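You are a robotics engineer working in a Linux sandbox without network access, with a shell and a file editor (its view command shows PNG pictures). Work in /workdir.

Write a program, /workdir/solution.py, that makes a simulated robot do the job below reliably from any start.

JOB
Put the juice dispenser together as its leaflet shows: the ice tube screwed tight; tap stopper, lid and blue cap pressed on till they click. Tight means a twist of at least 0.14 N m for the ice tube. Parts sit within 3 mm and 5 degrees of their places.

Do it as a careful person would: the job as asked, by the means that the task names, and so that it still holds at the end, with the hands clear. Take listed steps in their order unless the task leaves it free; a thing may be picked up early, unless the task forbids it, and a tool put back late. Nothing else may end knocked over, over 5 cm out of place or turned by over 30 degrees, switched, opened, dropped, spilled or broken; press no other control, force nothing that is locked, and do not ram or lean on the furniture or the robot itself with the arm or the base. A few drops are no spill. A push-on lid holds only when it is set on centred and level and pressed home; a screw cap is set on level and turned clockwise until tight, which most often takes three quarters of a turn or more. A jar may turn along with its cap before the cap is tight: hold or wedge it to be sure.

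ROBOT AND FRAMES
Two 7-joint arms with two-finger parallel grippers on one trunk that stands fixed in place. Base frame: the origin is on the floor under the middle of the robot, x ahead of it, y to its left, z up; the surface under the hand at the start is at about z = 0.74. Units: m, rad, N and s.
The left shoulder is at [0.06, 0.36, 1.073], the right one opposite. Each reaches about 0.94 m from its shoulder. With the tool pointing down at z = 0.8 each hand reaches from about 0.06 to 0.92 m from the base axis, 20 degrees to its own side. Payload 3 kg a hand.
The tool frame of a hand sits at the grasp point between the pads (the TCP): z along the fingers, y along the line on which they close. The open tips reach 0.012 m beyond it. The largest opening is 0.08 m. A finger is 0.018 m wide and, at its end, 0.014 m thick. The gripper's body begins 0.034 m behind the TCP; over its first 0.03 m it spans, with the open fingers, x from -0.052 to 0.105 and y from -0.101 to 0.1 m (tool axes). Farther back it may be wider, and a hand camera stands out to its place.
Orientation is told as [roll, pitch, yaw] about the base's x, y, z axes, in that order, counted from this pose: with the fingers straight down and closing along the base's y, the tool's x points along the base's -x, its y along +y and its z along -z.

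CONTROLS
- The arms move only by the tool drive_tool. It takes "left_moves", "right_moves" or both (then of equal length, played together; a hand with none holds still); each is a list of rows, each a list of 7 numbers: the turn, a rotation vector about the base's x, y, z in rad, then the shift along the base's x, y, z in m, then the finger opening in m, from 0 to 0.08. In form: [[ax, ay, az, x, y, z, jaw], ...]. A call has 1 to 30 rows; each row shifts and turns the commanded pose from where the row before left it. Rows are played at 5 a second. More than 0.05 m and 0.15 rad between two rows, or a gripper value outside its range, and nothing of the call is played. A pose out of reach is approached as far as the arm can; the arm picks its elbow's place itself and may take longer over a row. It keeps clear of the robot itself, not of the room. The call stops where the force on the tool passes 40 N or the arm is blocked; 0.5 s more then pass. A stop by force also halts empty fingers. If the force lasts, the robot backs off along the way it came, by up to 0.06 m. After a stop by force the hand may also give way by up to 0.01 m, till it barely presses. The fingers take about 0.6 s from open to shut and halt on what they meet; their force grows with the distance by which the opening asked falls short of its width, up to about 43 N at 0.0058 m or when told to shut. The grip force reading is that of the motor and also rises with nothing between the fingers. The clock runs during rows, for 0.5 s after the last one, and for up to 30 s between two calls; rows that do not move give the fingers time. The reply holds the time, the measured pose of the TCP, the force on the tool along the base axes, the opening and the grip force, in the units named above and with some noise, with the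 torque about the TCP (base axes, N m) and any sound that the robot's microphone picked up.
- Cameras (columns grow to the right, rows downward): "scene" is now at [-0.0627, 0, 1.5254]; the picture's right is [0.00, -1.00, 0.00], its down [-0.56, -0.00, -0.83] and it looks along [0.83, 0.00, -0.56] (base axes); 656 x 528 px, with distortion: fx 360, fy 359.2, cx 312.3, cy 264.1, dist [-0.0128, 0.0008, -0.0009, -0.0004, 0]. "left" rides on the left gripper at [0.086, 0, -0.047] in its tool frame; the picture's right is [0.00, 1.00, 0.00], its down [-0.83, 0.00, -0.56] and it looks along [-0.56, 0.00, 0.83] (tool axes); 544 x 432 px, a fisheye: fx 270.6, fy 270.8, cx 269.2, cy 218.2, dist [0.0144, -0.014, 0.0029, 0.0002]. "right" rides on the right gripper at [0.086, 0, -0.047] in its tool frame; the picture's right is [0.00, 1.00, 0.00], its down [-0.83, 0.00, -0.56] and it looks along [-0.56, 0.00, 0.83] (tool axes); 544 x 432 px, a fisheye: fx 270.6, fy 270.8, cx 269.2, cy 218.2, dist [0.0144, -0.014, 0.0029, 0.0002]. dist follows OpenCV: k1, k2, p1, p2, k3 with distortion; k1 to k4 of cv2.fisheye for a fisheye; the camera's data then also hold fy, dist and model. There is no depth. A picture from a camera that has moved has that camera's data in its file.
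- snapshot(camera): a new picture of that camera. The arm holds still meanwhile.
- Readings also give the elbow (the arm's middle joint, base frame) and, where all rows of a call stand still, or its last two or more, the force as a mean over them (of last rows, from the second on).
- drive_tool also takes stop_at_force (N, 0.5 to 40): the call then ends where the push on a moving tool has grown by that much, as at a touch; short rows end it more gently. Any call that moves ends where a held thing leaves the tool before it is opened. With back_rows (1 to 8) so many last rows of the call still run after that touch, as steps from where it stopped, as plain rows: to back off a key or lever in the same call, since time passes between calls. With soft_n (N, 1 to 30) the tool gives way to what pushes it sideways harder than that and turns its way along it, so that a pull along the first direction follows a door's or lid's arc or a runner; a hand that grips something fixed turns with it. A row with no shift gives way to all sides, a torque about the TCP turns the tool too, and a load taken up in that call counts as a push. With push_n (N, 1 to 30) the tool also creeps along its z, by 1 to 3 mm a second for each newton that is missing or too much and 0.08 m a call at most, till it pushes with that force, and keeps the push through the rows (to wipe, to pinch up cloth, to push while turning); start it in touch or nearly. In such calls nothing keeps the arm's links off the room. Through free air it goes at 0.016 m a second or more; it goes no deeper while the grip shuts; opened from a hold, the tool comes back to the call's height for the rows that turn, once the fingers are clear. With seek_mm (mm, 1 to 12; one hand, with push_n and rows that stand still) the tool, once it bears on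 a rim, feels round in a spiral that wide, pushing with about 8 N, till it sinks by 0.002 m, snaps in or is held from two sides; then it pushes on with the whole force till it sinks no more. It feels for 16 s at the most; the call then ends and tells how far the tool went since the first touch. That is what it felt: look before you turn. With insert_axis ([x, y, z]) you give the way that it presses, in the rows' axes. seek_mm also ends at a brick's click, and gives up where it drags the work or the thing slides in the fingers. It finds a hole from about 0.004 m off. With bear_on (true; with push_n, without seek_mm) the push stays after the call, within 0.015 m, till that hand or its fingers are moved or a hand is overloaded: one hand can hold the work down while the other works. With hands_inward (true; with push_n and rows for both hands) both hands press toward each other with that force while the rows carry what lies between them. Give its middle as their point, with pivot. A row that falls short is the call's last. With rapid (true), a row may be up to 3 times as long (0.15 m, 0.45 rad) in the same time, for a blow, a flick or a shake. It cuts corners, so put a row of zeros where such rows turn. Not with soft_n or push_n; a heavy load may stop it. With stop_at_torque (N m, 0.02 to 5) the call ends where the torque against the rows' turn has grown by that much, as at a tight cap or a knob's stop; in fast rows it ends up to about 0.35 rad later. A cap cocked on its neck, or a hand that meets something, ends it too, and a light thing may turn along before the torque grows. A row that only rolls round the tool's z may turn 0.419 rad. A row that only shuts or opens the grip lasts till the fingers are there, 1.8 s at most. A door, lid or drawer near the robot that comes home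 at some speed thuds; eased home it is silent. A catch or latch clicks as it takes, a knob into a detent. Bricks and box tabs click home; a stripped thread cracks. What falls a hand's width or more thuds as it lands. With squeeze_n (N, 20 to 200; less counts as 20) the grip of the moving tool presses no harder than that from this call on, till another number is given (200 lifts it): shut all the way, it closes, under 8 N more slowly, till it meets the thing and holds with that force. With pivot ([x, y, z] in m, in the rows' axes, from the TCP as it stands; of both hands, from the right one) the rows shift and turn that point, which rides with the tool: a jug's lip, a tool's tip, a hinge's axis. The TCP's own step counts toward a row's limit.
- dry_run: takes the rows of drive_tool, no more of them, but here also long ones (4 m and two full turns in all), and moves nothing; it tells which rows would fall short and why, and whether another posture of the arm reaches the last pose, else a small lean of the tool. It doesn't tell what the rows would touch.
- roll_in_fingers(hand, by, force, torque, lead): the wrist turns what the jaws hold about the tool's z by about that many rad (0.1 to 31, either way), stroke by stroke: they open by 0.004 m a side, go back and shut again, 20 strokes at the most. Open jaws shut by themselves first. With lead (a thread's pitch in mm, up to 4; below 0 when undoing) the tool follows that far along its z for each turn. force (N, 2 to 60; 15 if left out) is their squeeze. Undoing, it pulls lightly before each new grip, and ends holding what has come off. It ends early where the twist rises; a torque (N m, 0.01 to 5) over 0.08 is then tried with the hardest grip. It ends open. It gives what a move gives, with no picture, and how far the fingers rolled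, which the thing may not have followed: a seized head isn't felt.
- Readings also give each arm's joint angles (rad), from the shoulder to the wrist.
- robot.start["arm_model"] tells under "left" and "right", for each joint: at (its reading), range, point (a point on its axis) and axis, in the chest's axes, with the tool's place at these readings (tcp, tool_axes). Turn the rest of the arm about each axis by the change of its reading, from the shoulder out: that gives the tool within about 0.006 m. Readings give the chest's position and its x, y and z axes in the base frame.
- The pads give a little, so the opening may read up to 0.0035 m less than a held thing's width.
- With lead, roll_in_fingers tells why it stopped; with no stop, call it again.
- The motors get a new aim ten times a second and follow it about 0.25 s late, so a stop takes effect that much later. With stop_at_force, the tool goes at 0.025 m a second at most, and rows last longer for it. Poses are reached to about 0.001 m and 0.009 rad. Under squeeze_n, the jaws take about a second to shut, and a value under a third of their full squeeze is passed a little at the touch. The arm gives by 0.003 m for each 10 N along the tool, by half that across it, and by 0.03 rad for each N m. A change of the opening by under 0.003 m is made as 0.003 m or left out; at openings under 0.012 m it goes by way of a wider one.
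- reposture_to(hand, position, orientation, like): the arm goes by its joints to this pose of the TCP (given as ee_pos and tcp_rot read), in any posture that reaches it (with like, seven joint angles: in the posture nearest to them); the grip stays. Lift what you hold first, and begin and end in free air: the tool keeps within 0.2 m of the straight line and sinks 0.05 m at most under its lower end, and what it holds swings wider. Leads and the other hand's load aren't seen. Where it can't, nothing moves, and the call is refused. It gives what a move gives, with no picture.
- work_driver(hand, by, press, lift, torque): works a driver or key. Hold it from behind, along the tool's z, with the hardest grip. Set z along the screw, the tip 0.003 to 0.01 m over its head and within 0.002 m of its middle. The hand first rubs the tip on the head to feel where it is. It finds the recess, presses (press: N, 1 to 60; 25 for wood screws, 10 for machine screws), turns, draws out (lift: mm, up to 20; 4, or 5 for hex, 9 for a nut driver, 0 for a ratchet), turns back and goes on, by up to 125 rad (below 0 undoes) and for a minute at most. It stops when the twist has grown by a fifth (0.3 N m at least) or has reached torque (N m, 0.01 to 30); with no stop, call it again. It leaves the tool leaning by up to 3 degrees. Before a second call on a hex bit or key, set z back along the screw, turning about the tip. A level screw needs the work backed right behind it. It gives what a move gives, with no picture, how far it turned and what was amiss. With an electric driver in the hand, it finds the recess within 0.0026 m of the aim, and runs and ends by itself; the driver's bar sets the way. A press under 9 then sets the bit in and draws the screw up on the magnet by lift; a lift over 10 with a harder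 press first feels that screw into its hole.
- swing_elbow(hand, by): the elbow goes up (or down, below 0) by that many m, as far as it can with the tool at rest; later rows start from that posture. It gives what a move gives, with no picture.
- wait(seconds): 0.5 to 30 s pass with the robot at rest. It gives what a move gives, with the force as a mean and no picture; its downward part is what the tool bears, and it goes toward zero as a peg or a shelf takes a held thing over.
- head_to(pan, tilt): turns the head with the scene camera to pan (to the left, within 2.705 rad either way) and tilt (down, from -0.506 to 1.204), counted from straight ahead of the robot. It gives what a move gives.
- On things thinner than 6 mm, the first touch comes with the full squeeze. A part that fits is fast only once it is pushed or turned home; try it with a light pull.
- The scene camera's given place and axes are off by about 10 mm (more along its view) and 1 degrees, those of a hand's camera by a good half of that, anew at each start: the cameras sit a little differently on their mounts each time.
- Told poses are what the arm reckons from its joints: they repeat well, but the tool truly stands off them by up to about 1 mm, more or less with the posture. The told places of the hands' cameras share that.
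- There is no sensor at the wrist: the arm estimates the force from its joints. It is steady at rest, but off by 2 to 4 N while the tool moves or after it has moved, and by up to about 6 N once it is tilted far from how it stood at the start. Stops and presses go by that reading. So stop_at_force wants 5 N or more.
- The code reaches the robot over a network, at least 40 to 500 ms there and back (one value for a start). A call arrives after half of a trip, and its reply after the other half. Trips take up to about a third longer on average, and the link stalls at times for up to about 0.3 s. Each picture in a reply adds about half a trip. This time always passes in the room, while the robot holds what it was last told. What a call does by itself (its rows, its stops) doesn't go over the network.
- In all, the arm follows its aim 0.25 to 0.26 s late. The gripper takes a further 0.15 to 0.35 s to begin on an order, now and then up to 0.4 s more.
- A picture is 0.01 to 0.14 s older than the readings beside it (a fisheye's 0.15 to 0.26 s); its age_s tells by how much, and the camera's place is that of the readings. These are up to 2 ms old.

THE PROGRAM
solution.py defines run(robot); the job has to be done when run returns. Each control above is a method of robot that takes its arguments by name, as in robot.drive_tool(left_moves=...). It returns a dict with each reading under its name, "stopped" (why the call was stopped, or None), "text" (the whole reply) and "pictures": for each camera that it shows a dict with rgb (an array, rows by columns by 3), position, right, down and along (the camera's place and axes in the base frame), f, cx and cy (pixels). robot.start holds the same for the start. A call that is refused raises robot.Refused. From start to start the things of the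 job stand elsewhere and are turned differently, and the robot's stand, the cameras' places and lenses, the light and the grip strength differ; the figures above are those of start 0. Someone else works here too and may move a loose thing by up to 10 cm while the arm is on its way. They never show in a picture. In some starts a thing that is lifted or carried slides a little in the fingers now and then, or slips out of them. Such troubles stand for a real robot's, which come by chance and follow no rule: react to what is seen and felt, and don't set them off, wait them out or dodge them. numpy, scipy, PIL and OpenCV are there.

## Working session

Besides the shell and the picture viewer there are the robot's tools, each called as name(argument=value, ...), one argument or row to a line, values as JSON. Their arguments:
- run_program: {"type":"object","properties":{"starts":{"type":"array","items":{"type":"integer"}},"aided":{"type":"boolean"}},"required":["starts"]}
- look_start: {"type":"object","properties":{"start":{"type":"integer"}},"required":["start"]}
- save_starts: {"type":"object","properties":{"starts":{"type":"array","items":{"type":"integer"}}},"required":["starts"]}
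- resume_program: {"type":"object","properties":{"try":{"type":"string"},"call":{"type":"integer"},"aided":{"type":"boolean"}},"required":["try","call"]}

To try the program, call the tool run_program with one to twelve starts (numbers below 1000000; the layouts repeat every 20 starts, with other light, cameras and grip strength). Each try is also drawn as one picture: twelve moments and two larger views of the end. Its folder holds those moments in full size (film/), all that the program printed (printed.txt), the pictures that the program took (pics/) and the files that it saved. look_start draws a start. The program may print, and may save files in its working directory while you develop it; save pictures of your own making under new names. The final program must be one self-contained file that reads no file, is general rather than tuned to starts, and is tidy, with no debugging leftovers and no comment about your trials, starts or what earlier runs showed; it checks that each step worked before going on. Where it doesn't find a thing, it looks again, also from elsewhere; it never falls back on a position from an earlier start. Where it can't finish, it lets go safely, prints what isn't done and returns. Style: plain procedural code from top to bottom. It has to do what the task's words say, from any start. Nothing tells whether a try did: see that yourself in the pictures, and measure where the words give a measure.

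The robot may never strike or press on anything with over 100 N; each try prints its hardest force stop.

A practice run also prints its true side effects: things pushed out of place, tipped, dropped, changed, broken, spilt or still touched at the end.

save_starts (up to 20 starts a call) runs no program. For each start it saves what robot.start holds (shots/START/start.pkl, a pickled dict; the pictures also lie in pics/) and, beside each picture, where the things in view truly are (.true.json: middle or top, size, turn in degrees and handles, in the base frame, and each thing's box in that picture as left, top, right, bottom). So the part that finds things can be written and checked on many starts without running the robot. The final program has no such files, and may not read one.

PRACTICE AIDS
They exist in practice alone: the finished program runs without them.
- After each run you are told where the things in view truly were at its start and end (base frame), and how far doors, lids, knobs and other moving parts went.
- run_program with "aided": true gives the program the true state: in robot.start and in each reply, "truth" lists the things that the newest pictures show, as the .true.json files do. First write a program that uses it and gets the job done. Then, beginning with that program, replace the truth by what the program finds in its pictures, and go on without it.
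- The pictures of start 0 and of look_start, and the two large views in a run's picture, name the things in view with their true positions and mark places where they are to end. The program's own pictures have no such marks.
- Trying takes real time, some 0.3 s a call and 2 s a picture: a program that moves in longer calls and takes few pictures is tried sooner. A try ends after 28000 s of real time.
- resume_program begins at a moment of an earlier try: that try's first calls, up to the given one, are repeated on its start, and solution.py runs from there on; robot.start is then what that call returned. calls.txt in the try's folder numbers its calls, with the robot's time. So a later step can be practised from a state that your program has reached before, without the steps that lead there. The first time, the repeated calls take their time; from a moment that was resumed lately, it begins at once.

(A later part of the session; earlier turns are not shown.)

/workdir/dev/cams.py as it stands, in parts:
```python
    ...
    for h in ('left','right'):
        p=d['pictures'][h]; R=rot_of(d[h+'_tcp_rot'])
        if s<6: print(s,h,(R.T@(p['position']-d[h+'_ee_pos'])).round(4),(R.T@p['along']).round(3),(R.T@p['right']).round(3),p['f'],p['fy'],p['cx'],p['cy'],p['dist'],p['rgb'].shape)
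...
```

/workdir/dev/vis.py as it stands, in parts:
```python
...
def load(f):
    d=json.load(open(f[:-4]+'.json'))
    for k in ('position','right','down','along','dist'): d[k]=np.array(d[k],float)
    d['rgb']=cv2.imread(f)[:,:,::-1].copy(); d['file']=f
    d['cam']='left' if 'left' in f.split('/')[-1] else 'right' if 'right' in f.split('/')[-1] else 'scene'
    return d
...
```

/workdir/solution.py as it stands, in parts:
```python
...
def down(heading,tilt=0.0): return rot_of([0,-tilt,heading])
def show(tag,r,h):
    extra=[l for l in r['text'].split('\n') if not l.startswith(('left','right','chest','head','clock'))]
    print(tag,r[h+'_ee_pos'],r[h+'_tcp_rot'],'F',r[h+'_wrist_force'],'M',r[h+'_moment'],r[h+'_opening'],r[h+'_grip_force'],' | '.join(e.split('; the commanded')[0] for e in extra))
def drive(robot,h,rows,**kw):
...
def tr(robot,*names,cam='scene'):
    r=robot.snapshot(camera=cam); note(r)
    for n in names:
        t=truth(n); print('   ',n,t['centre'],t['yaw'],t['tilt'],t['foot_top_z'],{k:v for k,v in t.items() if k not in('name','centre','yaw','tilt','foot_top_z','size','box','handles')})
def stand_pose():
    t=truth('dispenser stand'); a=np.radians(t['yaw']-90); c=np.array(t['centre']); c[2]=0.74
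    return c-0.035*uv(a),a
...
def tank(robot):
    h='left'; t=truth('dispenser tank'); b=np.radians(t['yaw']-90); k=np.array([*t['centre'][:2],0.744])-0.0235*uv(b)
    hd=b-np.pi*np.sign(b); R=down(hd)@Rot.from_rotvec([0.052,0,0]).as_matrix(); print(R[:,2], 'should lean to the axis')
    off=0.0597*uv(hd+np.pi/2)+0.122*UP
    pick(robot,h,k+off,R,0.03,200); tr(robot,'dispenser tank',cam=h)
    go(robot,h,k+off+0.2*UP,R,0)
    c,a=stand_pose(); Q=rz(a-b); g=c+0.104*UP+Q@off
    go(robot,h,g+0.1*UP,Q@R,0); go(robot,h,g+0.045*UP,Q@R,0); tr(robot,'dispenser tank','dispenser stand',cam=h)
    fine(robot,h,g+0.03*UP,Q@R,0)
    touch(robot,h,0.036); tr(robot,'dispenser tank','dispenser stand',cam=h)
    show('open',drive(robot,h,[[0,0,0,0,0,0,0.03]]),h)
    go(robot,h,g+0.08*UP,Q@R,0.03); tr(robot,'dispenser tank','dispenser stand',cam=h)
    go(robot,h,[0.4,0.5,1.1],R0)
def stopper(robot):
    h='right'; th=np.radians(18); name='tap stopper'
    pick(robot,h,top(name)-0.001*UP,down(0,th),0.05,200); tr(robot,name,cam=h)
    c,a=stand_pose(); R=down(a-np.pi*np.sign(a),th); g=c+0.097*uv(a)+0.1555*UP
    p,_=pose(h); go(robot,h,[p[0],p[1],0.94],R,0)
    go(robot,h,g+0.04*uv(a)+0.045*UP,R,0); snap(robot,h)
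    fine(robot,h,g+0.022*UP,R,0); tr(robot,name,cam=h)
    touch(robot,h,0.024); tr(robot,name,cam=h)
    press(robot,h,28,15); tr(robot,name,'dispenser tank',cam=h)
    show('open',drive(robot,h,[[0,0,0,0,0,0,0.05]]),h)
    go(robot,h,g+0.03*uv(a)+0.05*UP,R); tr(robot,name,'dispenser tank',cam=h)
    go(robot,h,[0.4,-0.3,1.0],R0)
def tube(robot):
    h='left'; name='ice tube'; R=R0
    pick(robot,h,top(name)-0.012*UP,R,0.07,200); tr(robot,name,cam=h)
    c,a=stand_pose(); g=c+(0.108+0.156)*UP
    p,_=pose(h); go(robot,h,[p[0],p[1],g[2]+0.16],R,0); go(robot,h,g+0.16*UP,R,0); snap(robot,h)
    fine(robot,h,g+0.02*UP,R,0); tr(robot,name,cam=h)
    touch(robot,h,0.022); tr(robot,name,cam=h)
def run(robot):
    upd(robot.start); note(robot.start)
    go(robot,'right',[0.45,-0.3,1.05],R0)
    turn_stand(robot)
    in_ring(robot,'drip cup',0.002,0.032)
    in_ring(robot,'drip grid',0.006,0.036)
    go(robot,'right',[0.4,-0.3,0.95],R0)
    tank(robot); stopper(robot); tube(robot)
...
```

View /workdir/dev/a.png

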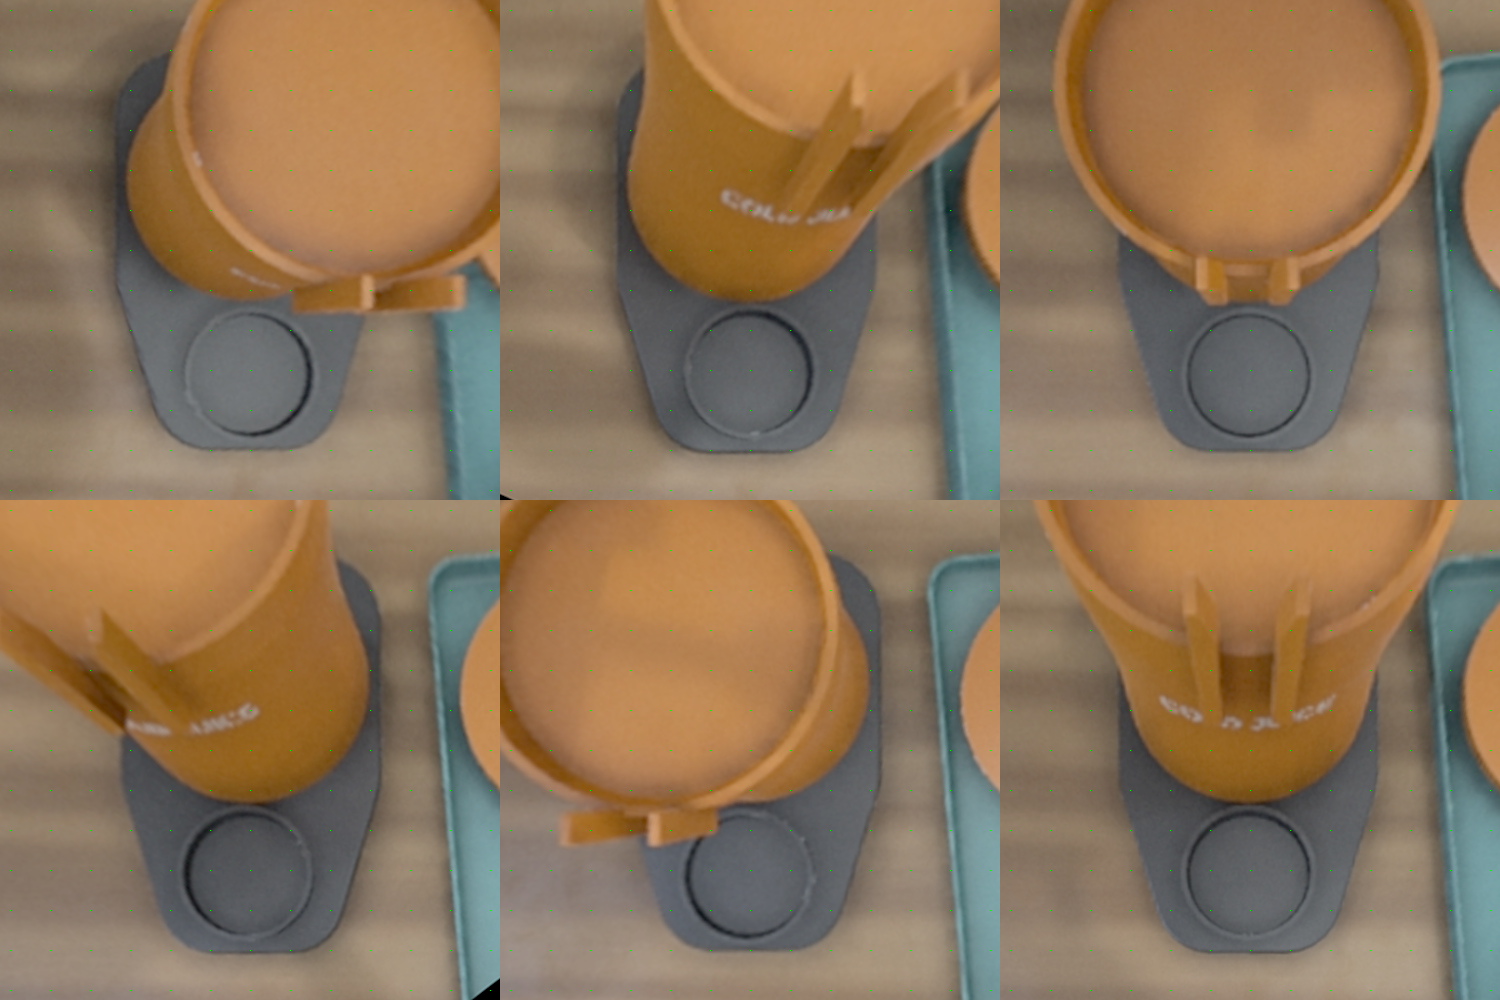

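```bash
cd /workdir; mkdir -p src; cat > src/10_head.py <<'E'
"""Puts the juice dispenser together in the leaflet's order, guided by the hand cameras."""
import cv2
import numpy as np
from scipy.ndimage import grey_dilation, maximum_filter
from scipy.spatial.transform import Rotation

MM = 0.001
DEG = np.pi / 180
UP = np.array([0.0, 0.0, 1.0])
PIXEL = 1 / 270  # angle of one pixel of a hand camera
FINGERS_DOWN = np.diag([-1.0, 1.0, -1.0])
CAMERA_AT = np.array([0.086, 0.0, -0.047])
CAMERA_ALONG = np.array([-0.562, 0.0, 0.827])
SIDE = {"left": 1, "right": -1}

# Shapes in mm, from the lowest point of a thing's axis, with x toward the tap.
#   bodies: solid cones (x, bottom z, bottom radius, top z, top radius)
#   rims:   further circles (x, z, radius)
#   rods:   edges and thin cylinders (start, end, start radius, end radius)
#   plate:  (height, corners of one half of a flat base)
#   mark:   (z, radius, colour) of the circle by which the thing is recognised
#   rest:   height over the table at which it is laid out
#   seat:   (x, z) of its place on the stand
TRAY = dict(plate=(14, [(-145, 0), (-145, 110), (-130, 125), (130, 125), (145, 110), (145, 0)]), rest=0)
SHAPES = {
    "tank tray": TRAY,
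    "parts tray": TRAY,
    "stand": dict(bodies=[(0, 12, 61, 60, 57), (0, 60, 57, 114, 62)], rims=[(0, 114, 58.3), (97, 17, 30.3)],
                  rods=[((x, y, z0), (x1, y, z1), 0, 0) for y in (-14.5, 14.5)
                        for x, z0, x1, z1 in ((77, 80, 77, 137), (63, 137, 77, 137))],
                  plate=(12, [(-66, 0), (-66, 38), (-58, 58), (-38, 66), (50, 66), (118, 45), (131, 37),
                              (135.5, 24), (135.5, 0)]),
                  mark=(114, 62, "orange"), rest=0),
    "cup": dict(bodies=[(0, 0, 27.3, 20, 29)], rims=[(0, 20, 25.7)],
                mark=(20, 29, "black"), rest=4, seat=(97, 12)),
    "grid": dict(bodies=[(0, 0, 25, 7, 25), (0, 7, 29, 11, 29)],
                 mark=(11, 29, "dotted"), rest=28, seat=(97, 26)),
    "tank": dict(bodies=[(0, 4, 5, 17, 5), (97, 8, 11.8, 38, 11.8)],
                 rims=[(0, 135, 62), (0, 135, 59), (0, 0, 55), (97, 38, 8.4)],
                 rods=[((0, 0, 10), (0, 0, 130), 55.5, 61.7), ((58, 0, 18), (85, 0, 18), 7, 7)],
                 mark=(135, 60.5, None), rest=4, seat=(0, 105)),
    "stopper": dict(bodies=[(0, 0, 7.5, 16.5, 7.5), (0, 16.5, 14, 27.5, 14), (0, 27.5, 14, 31, 11)],
                    mark=(29, 13.5, "red"), rest=4, seat=(97, 127)),
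    "tube": dict(bodies=[(0, 0, 20, 168, 20)], rims=[(0, 168, 17)],
                 mark=(168, 17, "black"), rest=4, seat=(0, 110)),
    "lid": dict(bodies=[(0, 0, 57, 9, 58), (0, 9, 65, 14, 65), (0, 18, 28, 30, 28)], rims=[(0, 30, 21)],
                mark=(14, 65, "orange"), rest=4, seat=(0, 231)),
    "cap": dict(bodies=[(0, 0, 25, 16.5, 25), (0, 16.5, 25, 18, 23.5)],
                mark=(17, 25, "blue"), rest=4, seat=(0, 267)),
}
# Weights of log red, green and blue that make a colour stand out from its surroundings.
COLOURS = {"orange": (2, 0, -2), "red": (1.5, -1.5, 0), "blue": (0, -2, 2), "black": (-0.5, -0.5, -0.5)}

readings = {}  # the newest readings of the robot
jaw = {}       # hand: the opening last asked for
mount = {}     # camera: how it sits off its told place (shift and turn in its own axes)
table = {}     # camera: the table's height as that camera measures it
known = {}     # thing: its pose (position, axes) as last seen
held = {}      # hand: (thing, its pose in the tool's frame)


# ---------------------------------------------------------------- geometry

def turned(rotation_vector):
    return Rotation.from_rotvec(rotation_vector).as_matrix()


def turn_between(axes, goal):
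    return Rotation.from_matrix(goal @ axes.T).as_rotvec()


def toward(angle):
    return np.stack([np.cos(angle), np.sin(angle), 0 * np.asarray(angle, float)], -1)


def wrapped(angle, middle=0.0):
    return (angle - middle + np.pi) % (2 * np.pi) - np.pi + middle


def unit(vectors):
    return vectors / (np.linalg.norm(vectors, axis=-1, keepdims=True) + 1e-12)


def bearing(vector):
    return np.arctan2(vector[1], vector[0])


def nudged(pose, step):
    return pose[0] + step[:3], turned(step[3:]) @ pose[1]


def pointing(heading, tilt=0.0):
    """Tool axes with the camera looking toward heading and the fingers leaning that way by tilt."""
    return turned(heading * UP) @ turned([0, -tilt, 0]) @ FINGERS_DOWN


def tool(hand):
    axes = Rotation.from_euler("xyz", readings[hand + "_tcp_rot"]).as_matrix() @ FINGERS_DOWN
    return np.array(readings[hand + "_ee_pos"], float), axes

E
cat > src/20_vision.py <<'E'

# ---------------------------------------------------------------- pictures

def look(robot, camera):
    """Takes a picture at rest and returns it with all that is needed to measure in it."""
    readings.update(robot.wait(seconds=0.5))
    picture = robot.snapshot(camera=camera)["pictures"][camera]
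    axes = np.column_stack([picture["right"], picture["down"], picture["along"]])
    view = dict(picture, camera=camera, axes=Rotation.from_matrix(axes).as_matrix())
    if camera in SIDE:
        position, axes = tool(camera)
        view.update(position=position + axes @ CAMERA_AT, tool=(position, axes),
                    opening=readings[camera + "_opening"])
    return developed(view)


def developed(view):
    """Adds a smoothed picture with lifted shadows, and the slope that its grain alone causes."""
    image = cv2.GaussianBlur(16 * np.sqrt(np.float32(view["rgb"]) + 4), (0, 0), 0.7)
    slope = np.linalg.norm(np.diff(image[100:-100, 100:-100], axis=1), axis=-1)
    return dict(view, image=image, grain=max(np.percentile(slope, 35), 0.5))


def eye_of(view):
    offset = mount[view["camera"]]
    return view["position"] + view["axes"] @ offset[:3], view["axes"] @ turned(offset[3:])


def pixels(view, points):
    eye, axes = eye_of(view)
    x, y, z = np.moveaxis((points - eye) @ axes, -1, 0)
    off_axis, k = np.hypot(x, y) + 1e-9, view["dist"]
    if view["model"] == "fisheye":
        angle = np.arctan2(off_axis, z)
        bent = angle * np.polyval([k[3], k[2], k[1], k[0], 1], np.minimum(angle, 1.3) ** 2)
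    else:
        slope = off_axis / np.maximum(z, 1e-3)
        bent = slope * np.polyval([k[4], k[1], k[0], 1], np.minimum(slope, 1.5) ** 2)
    return np.stack([view["f"] * x * bent / off_axis + view["cx"],
                     view["fy"] * y * bent / off_axis + view["cy"]], -1)


def colours_at(view, points):
    return cv2.remap(view["image"], np.float32(pixels(view, points)), None, cv2.INTER_LINEAR,
                     borderMode=cv2.BORDER_REPLICATE)


def in_sight(view, points):
    """Which points lie in the picture and not behind the camera's own gripper."""
    height, width = view["rgb"].shape[:2]
    u, v = np.moveaxis(pixels(view, points), -1, 0)
    inside = (u > 3) & (u < width - 4) & (v > 3) & (v < height - 4)
    if "tool" not in view:
        return inside
    position, axes = view["tool"]
    eye = (eye_of(view)[0] - position) @ axes
    ray = (points - position) @ axes - eye
    share = (eye[0] - 9 * MM) / np.maximum(-ray[..., 0], 1e-6)
    _, y, z = np.moveaxis(eye + share[..., None] * ray, -1, 0)
    fingers = (z < 17 * MM) & (abs(y) > view["opening"] / 2 - MM) | (z < -28 * MM)
    return inside & (np.hypot(u - view["cx"], v - view["cy"]) < 262) & ~(fingers & (share < 1.1))


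def hidden_by(name, pose, points, eye):
    """Which points are covered by the solid bodies of a thing."""
    start = (points - pose[0]) @ pose[1] / MM
    ray = (eye - points) @ pose[1] / MM
    rise = np.where(abs(ray[:, 2]) < 1e-6, 1e-6, ray[:, 2])
    covered = np.zeros(len(points), bool)
    for x, low, low_radius, high, high_radius in SHAPES[name].get("bodies", []):
        across = start[:, :2] - (x, 0)
        ends = np.sort([(low + 0.2 - start[:, 2]) / rise, (high - 0.2 - start[:, 2]) / rise], axis=0).clip(0, 1)
        nearest = -(across * ray[:, :2]).sum(1) / ((ray[:, :2] ** 2).sum(1) + 1e-9)
        for share in (nearest.clip(*ends), *ends):
            radius = np.interp(start[:, 2] + share * rise, (low, high), (low_radius, high_radius))
            distance = np.linalg.norm(across + share[:, None] * ray[:, :2], axis=1)
            covered |= (ends[1] > ends[0]) & (distance < radius - 0.4)
    return covered


def curves_of(name, eye):
    """The edges and contours of a thing as chains of points, for an eye in its own frame (mm)."""
    shape = SHAPES[name]
    circles, rods, curves = list(shape.get("rims", [])), list(shape.get("rods", [])), []
    for x, low, low_radius, high, high_radius in shape.get("bodies", []):
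        circles += [(x, low, low_radius), (x, high, high_radius)]
        rods.append(((x, 0, low), (x, 0, high), low_radius, high_radius))
    for x, z, radius in circles:
        if circles.count((x, z, radius)) == 1:
            curves.append((x, 0, z) + radius * toward(np.linspace(0, 2 * np.pi, 40 + int(radius))))
    for start, end, start_radius, end_radius in rods:
        along = np.subtract(end, start)
        level = (eye - start) @ along / (along @ along)
        out = eye - start - level * along
        cosine = (start_radius + level * (end_radius - start_radius)) / np.linalg.norm(out)
        for side in (1, -1)[:2 if start_radius else 1] if abs(cosine) < 1 else ():
            normal = cosine * unit(out) + side * np.sqrt(1 - cosine ** 2) * unit(np.cross(along, out))
            curves.append(np.linspace(start + start_radius * normal, end + end_radius * normal,
                                      5 + int(np.linalg.norm(along) / 6)))
    height, corners = shape.get("plate", (0, []))
    for side in (1, -1):
        for (x0, y0), (x1, y1) in zip(corners, corners[1:]):
            faces_eye = (y0 - y1) * (eye[0] - x0) + (x1 - x0) * (side * eye[1] - y0) > 0
            z = 0 if faces_eye else height
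            curves.append(np.linspace((x0, side * y0, z), (x1, side * y1, z), 3 + int(np.hypot(x1 - x0, y1 - y0) / 8)))
    return curves


def outline(view, name, pose):
    """Points and steps along those edges of a thing that the picture should show."""
    eye = eye_of(view)[0]
    curves = curves_of(name, (eye - pose[0]) @ pose[1] / MM)
    points = np.vstack([(curve[1:] + curve[:-1]) / 2 for curve in curves]) * MM @ pose[1].T + pose[0]
    steps = np.vstack([np.diff(curve, axis=0) for curve in curves]) * MM @ pose[1].T
    seen = in_sight(view, points)
    for other, other_pose in {**known, name: pose}.items():
        seen[seen] = ~hidden_by(other, other_pose, points[seen], eye)
    return points[seen], steps[seen]


def edges_near(view, name, pose, span):
    """Scans across a thing's outline, span pixels to each side in half pixels, for edges in the picture.

    Gives the points, their worth (length in pixels), how their place in the picture (pixels)
    follows a shift of the point, and the strength and exact place of the edges on each scan.
    """
    points, steps = outline(view, name, pose)
    if len(points) < 8:
        return None
    rays = points - eye_of(view)[0]
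    pixel = np.linalg.norm(rays, axis=1, keepdims=True) * PIXEL
    across = np.cross(steps, unit(rays))
    worth = np.linalg.norm(across / pixel, axis=1).clip(0, 8)
    across = unit(across)
    along = np.cross(unit(rays), across)
    places = np.arange(-2 * span - 2, 2 * span + 3) / 2
    scans = points[:, None] + places[:, None] * (across * pixel)[:, None]
    colour = sum(colours_at(view, scans + shift * (along * pixel)[:, None]) for shift in (-1.3, 0, 1.3)) / 3
    slope = np.linalg.norm(colour[:, 2:] - colour[:, :-2], axis=-1)
    before, middle, after = slope[:, :-2], slope[:, 1:-1], slope[:, 2:]
    peak = (middle > before) & (middle >= after)
    strength = peak * middle ** 2 / (middle ** 2 + (2.5 * view["grain"]) ** 2)
    place = places[2:-2] + peak * 0.25 * (after - before) / np.maximum(2 * middle - before - after, 1e-6)
    return points, worth, across / pixel, strength, place


def leverage(points, follow, centre):
    """How the points move in the picture with a shift of their thing and its turn about centre."""
    return np.hstack([follow, np.cross(points - centre, follow)])


def support(views, name, pose, tolerance=1.0):
    """The share of a thing's outline that has an edge in the pictures, and that outline's length."""
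    found = length = 0.0
    for view in views:
        edges = edges_near(view, name, pose, int(2 * tolerance) + 1)
        if edges:
            _, worth, _, strength, place = edges
            found += worth @ (strength * np.exp(-0.5 * (place / tolerance) ** 2)).max(1)
            length += worth.sum()
    return found / (length + 20), length


def roughly_fitted(views, name, pose, slack):
    """Tries many poses within slack (shifts and turns), in ever closer rounds, and keeps the best."""
    trials = np.random.default_rng(0).uniform(-1, 1, (3000, 6))
    for narrowing in (1, 0.4, 0.15):
        steps, score = trials * slack * narrowing, np.zeros(len(trials))
        for view in views:
            distance = np.linalg.norm(pose[0] - eye_of(view)[0])
            span = int(np.clip(narrowing * (slack[:3].max() + 0.1 * slack[3:].max()) / distance / PIXEL * 1.5, 4, 45))
            edges = edges_near(view, name, pose, span)
            if edges:
                points, worth, follow, strength, _ = edges
                width = int(3 + span / 3)
                near = grey_dilation(strength, structure=-np.linspace(-1, 1, 2 * width + 1)[None] ** 2).clip(0)
                column = np.rint(2 * leverage(points, follow, pose[0]) @ steps.T).astype(int) + 2 * span
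                score += worth @ np.take_along_axis(near, column.clip(0, 4 * span), 1)
        pose = nudged(pose, steps[score.argmax()] * score.any())
    return pose


def refined(views, poses, slacks, camera_slack=np.zeros(6)):
    """Draws the outlines of things onto the nearest edges; with camera_slack the mount is fitted too."""
    names, camera = list(poses), views[0]["camera"]
    slack = np.concatenate([slacks[name] for name in names] + [camera_slack])
    moved = np.zeros(len(slack))
    for tolerance in (2.0, 1.4, 1.0, 0.7, 0.7):
        normal, pull = np.eye(len(slack)), -moved
        for view in views:
            eye, axes = eye_of(view)
            for index, name in enumerate(names):
                edges = edges_near(view, name, poses[name], 4)
                if not edges:
                    continue
                points, worth, follow, strength, place = edges
                weights = strength / (1 + (place / tolerance) ** 2) ** 2
                best = np.arange(len(points)), weights.argmax(1)
                rows = np.zeros((len(points), len(slack)))
                rows[:, 6 * index:6 * index + 6] = leverage(points, follow, poses[name][0])
                rows[:, -6:] = -leverage(points, follow, eye) @ np.kron(np.eye(2), axes)
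                weighted = (rows * slack).T * weights[best] * worth / 4
                normal, pull = normal + weighted @ (rows * slack), pull + weighted @ place[best]
        step = np.linalg.solve(normal, pull)
        moved += step
        steps = (step * slack).reshape(-1, 6)
        poses = {name: nudged(poses[name], steps[index]) for index, name in enumerate(names)}
        mount[camera] = mount[camera] + steps[-1]
    return poses


def fitted(views, name, pose, slack):
    slack = np.array(slack, float) * np.repeat([MM, DEG], 3)
    pose = roughly_fitted(views, name, pose, slack)
    return refined(views, {name: pose}, {name: slack / 2})[name]


def plan_view(view, centre, half, step):
    """The picture redrawn on the level plane through centre, the plane's points, and which are seen."""
    ticks = np.arange(-half, half + step / 2, step)
    points = centre + np.stack(np.meshgrid(ticks, ticks, [0.0], indexing="ij"), -1)[:, :, 0]
    return colours_at(view, points), points, in_sight(view, points)


def likeness(view, name, position, half):
    """Maps, around position, how much the picture looks like the thing's marking circle in shape and colour."""
    height, radius, colour = SHAPES[name]["mark"]
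    margin = int(radius) + 12
    image, points, seen = plan_view(view, position + height * MM * UP, (half + margin) * MM, MM)
    x, y = np.mgrid[-margin:margin + 1, -margin:margin + 1]
    distance, angle = np.hypot(x, y), np.arctan2(y, x)
    ring = np.exp(-0.5 * ((distance - radius) / 1.2) ** 2)
    ring /= ring.sum()
    along_x, along_y = np.gradient(image, axis=(0, 1))
    energy = (along_x ** 2 + along_y ** 2).sum(-1)
    weight = seen / (energy + view["grain"] ** 2)
    roundness = (cv2.filter2D((along_x ** 2 - along_y ** 2).sum(-1) * weight, -1, ring * np.cos(2 * angle))
                 + cv2.filter2D(2 * (along_x * along_y).sum(-1) * weight, -1, ring * np.sin(2 * angle)))
    contrast = np.zeros_like(roundness)
    if colour:
        tone = 2 * np.log(image)
        if colour == "dotted":
            cue = 3 * cv2.morphologyEx(tone.mean(-1), cv2.MORPH_BLACKHAT, np.ones((7, 7))).clip(0, 0.7)
            cue = 3 * np.float64(cue)
        else:
            cue = tone @ COLOURS[colour]
        inner, outer = (cv2.filter2D(cue * seen, -1, zone / zone.sum())
                        / (cv2.filter2D(1.0 * seen, -1, zone / zone.sum()) + 1e-3)
                        for zone in (distance < 0.85 * radius, abs(distance - radius - 7) < 4.5))
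        contrast = (inner - outer).clip(-1, 1) * (cv2.filter2D(1.0 * seen, -1, ring) > 0.3)
    cut = slice(margin, -margin)
    return roundness[cut, cut], contrast[cut, cut], points[cut, cut] - height * MM * UP


def candidates(views, name, position, half, count):
    """The likeliest places of an upright thing at position's height, as (score, place), the best first."""
    score = 0
    for view in views:
        roundness, contrast, places = likeness(view, name, position, half)
        score = score + maximum_filter(roundness, 3) + 0.5 * contrast
    peaks = np.argwhere(score == maximum_filter(score, 15))
    peaks = sorted(map(tuple, peaks), key=lambda peak: -score[peak])[:count]
    return [(score[peak] / len(views), places[peak]) for peak in peaks]


def best_facing(views, name, position):
    poses = [(position, turned(angle * UP)) for angle in np.arange(0, 360, 4) * DEG]
    return max(poses, key=lambda pose: support(views, name, pose, 2.5)[0])


def find_trays(view):
    """The poses of the teal trays in a picture, from left to right."""
    step = 3 * MM
    centre = np.array([0.6, 0.1, table[view["camera"]] + 10 * MM])
    image, points, seen = plan_view(view, centre, 0.7, step)
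    red, green, blue = np.moveaxis(2 * np.log(image), -1, 0)
    teal = seen & (green - red > 0.2) & (blue - red > 0.12) & (blue - green < 0.3)
    teal = cv2.morphologyEx(np.uint8(teal), cv2.MORPH_OPEN, np.ones((3, 3)))
    teal = cv2.morphologyEx(teal, cv2.MORPH_CLOSE, np.ones((9, 9)))
    trays = []
    for contour in cv2.findContours(teal, cv2.RETR_EXTERNAL, cv2.CHAIN_APPROX_SIMPLE)[0]:
        corners = cv2.boxPoints(cv2.minAreaRect(contour))[:, ::-1] * step
        short, long = sorted(np.diff(corners[:3], axis=0), key=np.linalg.norm)
        if abs(np.linalg.norm(short) - 0.25) < 0.04 and abs(np.linalg.norm(long) - 0.29) < 0.05:
            position = points[0, 0] + [*corners.mean(0), -10 * MM]
            trays.append((position, turned(bearing(long * np.sign(long[0])) * UP)))
    return sorted(trays, key=lambda pose: -pose[0][1])

E
cat > src/30_motion.py <<'E'

# ---------------------------------------------------------------- moving

def shoulder(hand):
    return np.array([0.06, 0.36 * SIDE[hand], 1.073])


def overreach(hand, position, axes):
    """By how much the wrist would lie beyond its comfortable reach (negative within it)."""
    wrist = position - 0.207 * axes[:, 2] - shoulder(hand)
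    return np.hypot(np.linalg.norm(wrist[:2]) - 0.088, wrist[2]) - 0.70


def within_reach(hand, position, axes):
    inward = unit((shoulder(hand) - position) * [1, 1, 0])
    while overreach(hand, position, axes) > 0 and (shoulder(hand) - position) @ inward > 0.3:
        position = position + 5 * MM * inward
    return position


def heading_of(hand, position, axes):
    """The tool's heading, counted the way round that the wrist can turn."""
    middle = bearing(position - shoulder(hand)) - SIDE[hand] * 45 * DEG
    return wrapped(bearing(axes[:, 1]) - np.pi / 2, middle)


def drive(robot, hand, steps, **options):
    """Plays steps (turn and shift) with the opening kept, and gives the reason of a stop, if any."""
    rows = [[*map(float, step), float(jaw[hand])] for step in steps]
    reply = robot.drive_tool(**{hand + "_moves": rows}, **options)
    readings.update(reply)
    if hand in held:
        name, (offset, axes) = held[hand]
        position, tool_axes = tool(hand)
        known[name] = position + tool_axes @ offset, tool_axes @ axes
    return reply["stopped"]


def steps_to(hand, position, axes, pace):
    start, start_axes = tool(hand)
    swing = heading_of(hand, position, axes) - heading_of(hand, start, start_axes)
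    lean = turn_between(start_axes, turned(-swing * UP) @ axes)
    count = int(max(np.linalg.norm(position - start) / pace, (abs(swing) + np.linalg.norm(lean)) / 0.13)) + 1
    path = [turned(share * swing * UP) @ turned(share * lean) for share in np.linspace(0, 1, count + 1)]
    return [[*turn_between(a, b), *(position - start) / count] for a, b in zip(path, path[1:])]


def move(robot, hand, position, axes=None, pace=0.04):
    """Goes in a straight line through free air."""
    steps = steps_to(hand, position, tool(hand)[1] if axes is None else axes, pace)
    for first in range(0, len(steps), 30):
        stopped = drive(robot, hand, steps[first:first + 30])
        if stopped:
            raise RuntimeError(f"the {hand} hand was stopped: {stopped}")


def travel(robot, hand, position, axes, height):
    """Rises to height at least, goes across and comes down."""
    start, start_axes = tool(hand)
    height = max(height, min(start[2], position[2]))
    if start[2] < height - 5 * MM:
        move(robot, hand, within_reach(hand, np.array([*start[:2], height]), start_axes))
    if position[2] < height - 5 * MM:
        move(robot, hand, within_reach(hand, np.array([*position[:2], height]), axes), axes)
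    move(robot, hand, position, axes)


def park(robot, hand):
    position = np.array([0.36, 0.42 * SIDE[hand], 1.1])
    travel(robot, hand, position, pointing(0), 1.06)


def view_from(robot, hand, target, heading, tilt, distance, height):
    axes = pointing(heading, tilt)
    position = target - axes @ (CAMERA_AT + distance * CAMERA_ALONG)
    position[2] = max(position[2], height)
    travel(robot, hand, within_reach(hand, position, axes), axes, height)
    return look(robot, hand)

E
cat > dev/log.py <<'E'


# ---- development logging
import time as _time
_views = []
_look = look
_truth = {}
def look(robot, camera):
    snap = robot.snapshot
    got = {}
    class P:
        def wait(self, **k): return robot.wait(**k)
        def snapshot(self, **k):
            got.update(snap(**k)); return got
    view = _look(P(), camera)
    t = got.get('truth') or []
    for e in t: _truth[e['name']] = e
    import pickle, copy
    d = {k: v for k, v in view.items() if k not in ('image', 'grain', 'rgb')}
    d.update(png=cv2.imencode('.png', view['rgb'][:, :, ::-1])[1], truth=t, known=copy.deepcopy(known), held=copy.deepcopy(held), mount=copy.deepcopy(mount), table=dict(table), clock=readings['clock'], told=got['pictures'][camera]['position'])
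    pickle.dump(d, open('view%03d.pkl' % len(_views), 'wb'))
    _views.append(1)
    return view
E
cat > dev/t_survey.py <<'E'

def run(robot):
    readings.update(robot.start)
    for camera in ("scene", "left", "right"):
        mount[camera], table[camera] = np.zeros(6), 0.74
    jaw.update(left=0.08, right=0.08)
    park(robot, "left"); park(robot, "right")
    trays = find_trays(look(robot, "scene"))
    print(trays)
    gap = (trays[0][0] + trays[1][0]) / 2
    for heading, tilt, distance in ((45, 0, 0.25), (0, 20, 0.22), (-45, -20, 0.25), (-100, 0, 0.22)):
        view_from(robot, "left", gap + 0.09 * UP, heading * DEG, tilt * DEG, distance, 0.96)
    for heading, tilt, distance in ((-30, 0, 0.25), (20, -15, 0.25)):
        view_from(robot, "left", trays[0][0] + 0.11 * UP, heading * DEG, tilt * DEG, distance, 0.98)
    park(robot, "left")
    for heading, tilt, distance in ((-45, 0, 0.25), (0, 25, 0.22), (45, -20, 0.25), (100, 0, 0.2)):
        view_from(robot, "right", trays[1][0] + 0.02 * UP, heading * DEG, tilt * DEG, distance, 0.85 if heading == 0 else 0.9)
    view_from(robot, "right", gap + 0.09 * UP, 30 * DEG, 0, 0.25, 0.96)
    park(robot, "right")
E
cat src/10_head.py src/20_vision.py src/30_motion.py dev/log.py dev/t_survey.py > solution.py
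cat > dev/off.py <<'E'
import sys, glob, pickle, time, json
import numpy as np, cv2
sys.path.insert(0,'dev')
src=''.join(open(f).read() for f in sorted(glob.glob('src/*.py')))
exec(compile(src,'src','exec'))
np.set_printoptions(precision=2,suppress=True,linewidth=170)
TN={'stand':'dispenser stand','cup':'drip cup','grid':'drip grid','tank':'dispenser tank','stopper':'tap stopper','tube':'ice tube','lid':'dispenser lid','cap':'ice tube cap','parts tray':'dispenser parts tray','tank tray':'dispenser tank tray'}
def true_pose(truth,name):
    t=[e for e in truth if e['name']==TN[name]]
    if not t: return None
    t=t[0]; a=np.radians(t['yaw']-90); c=np.array([*t['centre'][:2],t['foot_top_z'][0]])
    c=c-{'stand':0.035,'tank':0.0235}.get(name,0)*toward(a)
    return c,turned(a*UP)
def load_view(f):
    d=pickle.load(open(f,'rb')); d['rgb']=cv2.imdecode(d['png'],1)[:,:,::-1].copy(); d['file']=f
    return developed(d)
def load_run(d): return [load_view(f) for f in sorted(glob.glob(d+'/**/view*.pkl',recursive=True))]
def reset():
    for c in ('scene','left','right'): mount[c],table[c]=np.zeros(6),0.74
    known.clear(); held.clear()
def draw(view,poses,sc=2,crop=None):
    im=cv2.resize(view['rgb'][:,:,::-1],None,fx=sc,fy=sc,interpolation=cv2.INTER_CUBIC); allu=[]
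    for n,p in poses.items():
        e=edges_near(view,n,p,3)
        if not e: continue
        hit=(e[3]*np.exp(-0.5*e[4]**2)).max(1)
        u=(pixels(view,e[0])+0.5)*sc-0.5; allu.append(u)
        for q,h in zip(u,hit): cv2.circle(im,(int(round(q[0]*4)),int(round(q[1]*4))),4,(0,255,0) if h>0.45 else (255,0,255),-1,cv2.LINE_AA,2)
    if crop and allu:
        u=np.vstack(allu); lo=np.maximum(u.min(0)-crop,0).astype(int); hi=(u.max(0)+crop).astype(int); im=im[lo[1]:hi[1],lo[0]:hi[0]]
    return im[::-1,::-1].copy() if view['camera']!='scene' else im
from vis import tile
E
cat > dev/t1.py <<'E'
exec(open('dev/off.py').read())
reset()
for s in range(20):
    st=pickle.load(open(f'shots/{s}/start.pkl','rb')); p=st['pictures']['scene']
    v=developed(dict(p,camera='scene',axes=Rotation.from_matrix(np.column_stack([p['right'],p['down'],p['along']])).as_matrix()))
    T=json.load(open(f'shots/{s}/pics/000_scene.true.json'))['things']
    t0=time.time(); tr=find_trays(v)
    sp=true_pose(T,'stand'); a=true_pose(T,'tank tray'); b=true_pose(T,'parts tray')
    print(s,len(tr),[((t[0]-min((a,b),key=lambda q:abs(q[0][1]-t[0][1]))[0])[:2]*1000).round() for t in tr],'stand',sp[0][:2].round(3),round(bearing(sp[1][:,0])/DEG),'rel gap',((sp[0]+0.035*sp[1][:,0]-(a[0]+b[0])/2)[:2]*1000).round(),'gap',round(a[0][1]-b[0][1]-0.25,3),'dx',round(a[0][0]-b[0][0],3))
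E
python3 dev/t1.py
```

```text
0 2 [array([ 9., 26.]), array([10., 16.])] stand [0.73 0.16] -8 rel gap [23. 22.] gap 0.323 dx -0.005
1 2 [array([30., 16.]), array([17.,  4.])] stand [0.46 0.13] -27 rel gap [ 3. 15.] gap 0.315 dx -0.016Traceback (most recent call last):
  File "/workdir/dev/t1.py", line 9, in <module>
    print(s,len(tr),[((t[0]-min((a,b),key=lambda q:abs(q[0][1]-t[0][1]))[0])[:2]*1000).round() for t in tr],'stand',sp[0][:2].round(3),round(bearing(sp[1][:,0])/DEG),'rel gap',((sp[0]+0.035*sp[1][:,0]-(a[0]+b[0])/2)[:2]*1000).round(),'gap',round(a[0][1]-b[0][1]-0.25,3),'dx',round(a[0][0]-b[0][0],3))
                            ~~~^^^^^^^^^^^^^^^^^^^^^^^^^^^^^^^^^^^^^^^^^
  File "/workdir/dev/t1.py", line 9, in <lambda>
    print(s,len(tr),[((t[0]-min((a,b),key=lambda q:abs(q[0][1]-t[0][1]))[0])[:2]*1000).round() for t in tr],'stand',sp[0][:2].round(3),round(bearing(sp[1][:,0])/DEG),'rel gap',((sp[0]+0.035*sp[1][:,0]-(a[0]+b[0])/2)[:2]*1000).round(),'gap',round(a[0][1]-b[0][1]-0.25,3),'dx',round(a[0][0]-b[0][0],3))
                                                       ~^^^
TypeError: 'NoneType' object is not subscriptable
```

```bash
cd /workdir; sed -i "s|T=json.load(open(f'shots/{s}/pics/000_scene.true.json'))\['things'\]|T=sum((json.load(open(f))['things'] for f in glob.glob(f'shots/{s}/pics/*.true.json')),[])|" dev/t1.py; sed -i "s|^    print(s,len(tr)|    if a is None or b is None: print(s,len(tr),'no truth',[t[0] for t in tr],sp[0],round(bearing(sp[1][:,0])/DEG)); continue\n    print(s,len(tr)|" dev/t1.py; python3 dev/t1.py
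```

```text
0 2 [array([ 9., 26.]), array([10., 16.])] stand [0.73 0.16] -8 rel gap [23. 22.] gap 0.323 dx -0.005
1 2 [array([30., 16.]), array([17.,  4.])] stand [0.46 0.13] -27 rel gap [ 3. 15.] gap 0.315 dx -0.016
2 2 no truth [array([0.44, 0.34, 0.74]), array([ 0.43, -0.19,  0.74])] [0.43 0.08 0.74] -150
3 2 [array([ 30., -18.]), array([ 21., -16.])] stand [0.61 0.12] -180 rel gap [ 43. -44.] gap 0.287 dx -0.011
4 2 [array([ 17., -33.]), array([ 19., -29.])] stand [0.41 0.07] -26 rel gap [-50.  -3.] gap 0.299 dx 0.007
5 2 [array([12., -9.]), array([ 11., -24.])] stand [0.39 0.23] 50 rel gap [-20.  -6.] gap 0.311 dx -0.01
6 2 [array([18.,  4.]), array([17., -2.])] stand [0.47 0.09] 161 rel gap [-56.   2.] gap 0.268 dx 0.001
7 2 [array([ 6., -5.]), array([-7., -2.])] stand [0.5  0.16] 177 rel gap [16.  7.] gap 0.232 dx -0.004
8 2 [array([-20.,  26.]), array([-0., 20.])] stand [0.71 0.13] -168 rel gap [-15.   3.] gap 0.295 dx 0.002
9 2 [array([-0.,  3.]), array([-7.,  7.])] stand [0.42 0.17] -2 rel gap [-28.  -2.] gap 0.303 dx -0.013
10 2 [array([11., 13.]), array([4., 3.])] stand [0.42 0.28] -144 rel gap [-45.  10.] gap 0.302 dx 0.006
11 2 [array([-1., -4.]), array([-10.,  -1.])] stand [0.43 0.18] -12 rel gap [11. -4.] gap 0.368 dx 0.005
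12 2 no truth [array([0.42, 0.44, 0.74]), array([ 0.44, -0.09,  0.74])] [0.5  0.13 0.74] 79
13 2 no truth [array([0.55, 0.52, 0.74]), array([ 0.54, -0.09,  0.74])] [0.6  0.21 0.74] 175
14 2 [array([ 8., 24.]), array([-4., 14.])] stand [0.39 0.24] -49 rel gap [-36.  -0.] gap 0.28 dx 0.0
15 2 [array([ 13., -11.]), array([-6.,  8.])] stand [0.56 0.18] 141 rel gap [ 49. -15.] gap 0.308 dx -0.021
16 1 [array([ -6., -11.])] stand [0.47 0.15] -25 rel gap [12.  9.] gap 0.301 dx -0.022
17 2 [array([-0., -5.]), array([ 2., -7.])] stand [0.56 0.08] 73 rel gap [36.  1.] gap 0.336 dx -0.007
18 2 [array([ 16., -10.]), array([  1., -14.])] stand [0.42 0.15] 20 rel gap [-38.  -9.] gap 0.25 dx -0.011
19 2 [array([16., -5.]), array([ 5., -6.])] stand [0.45 0.13] 50 rel gap [-64. -25.] gap 0.325 dx -0.016
```

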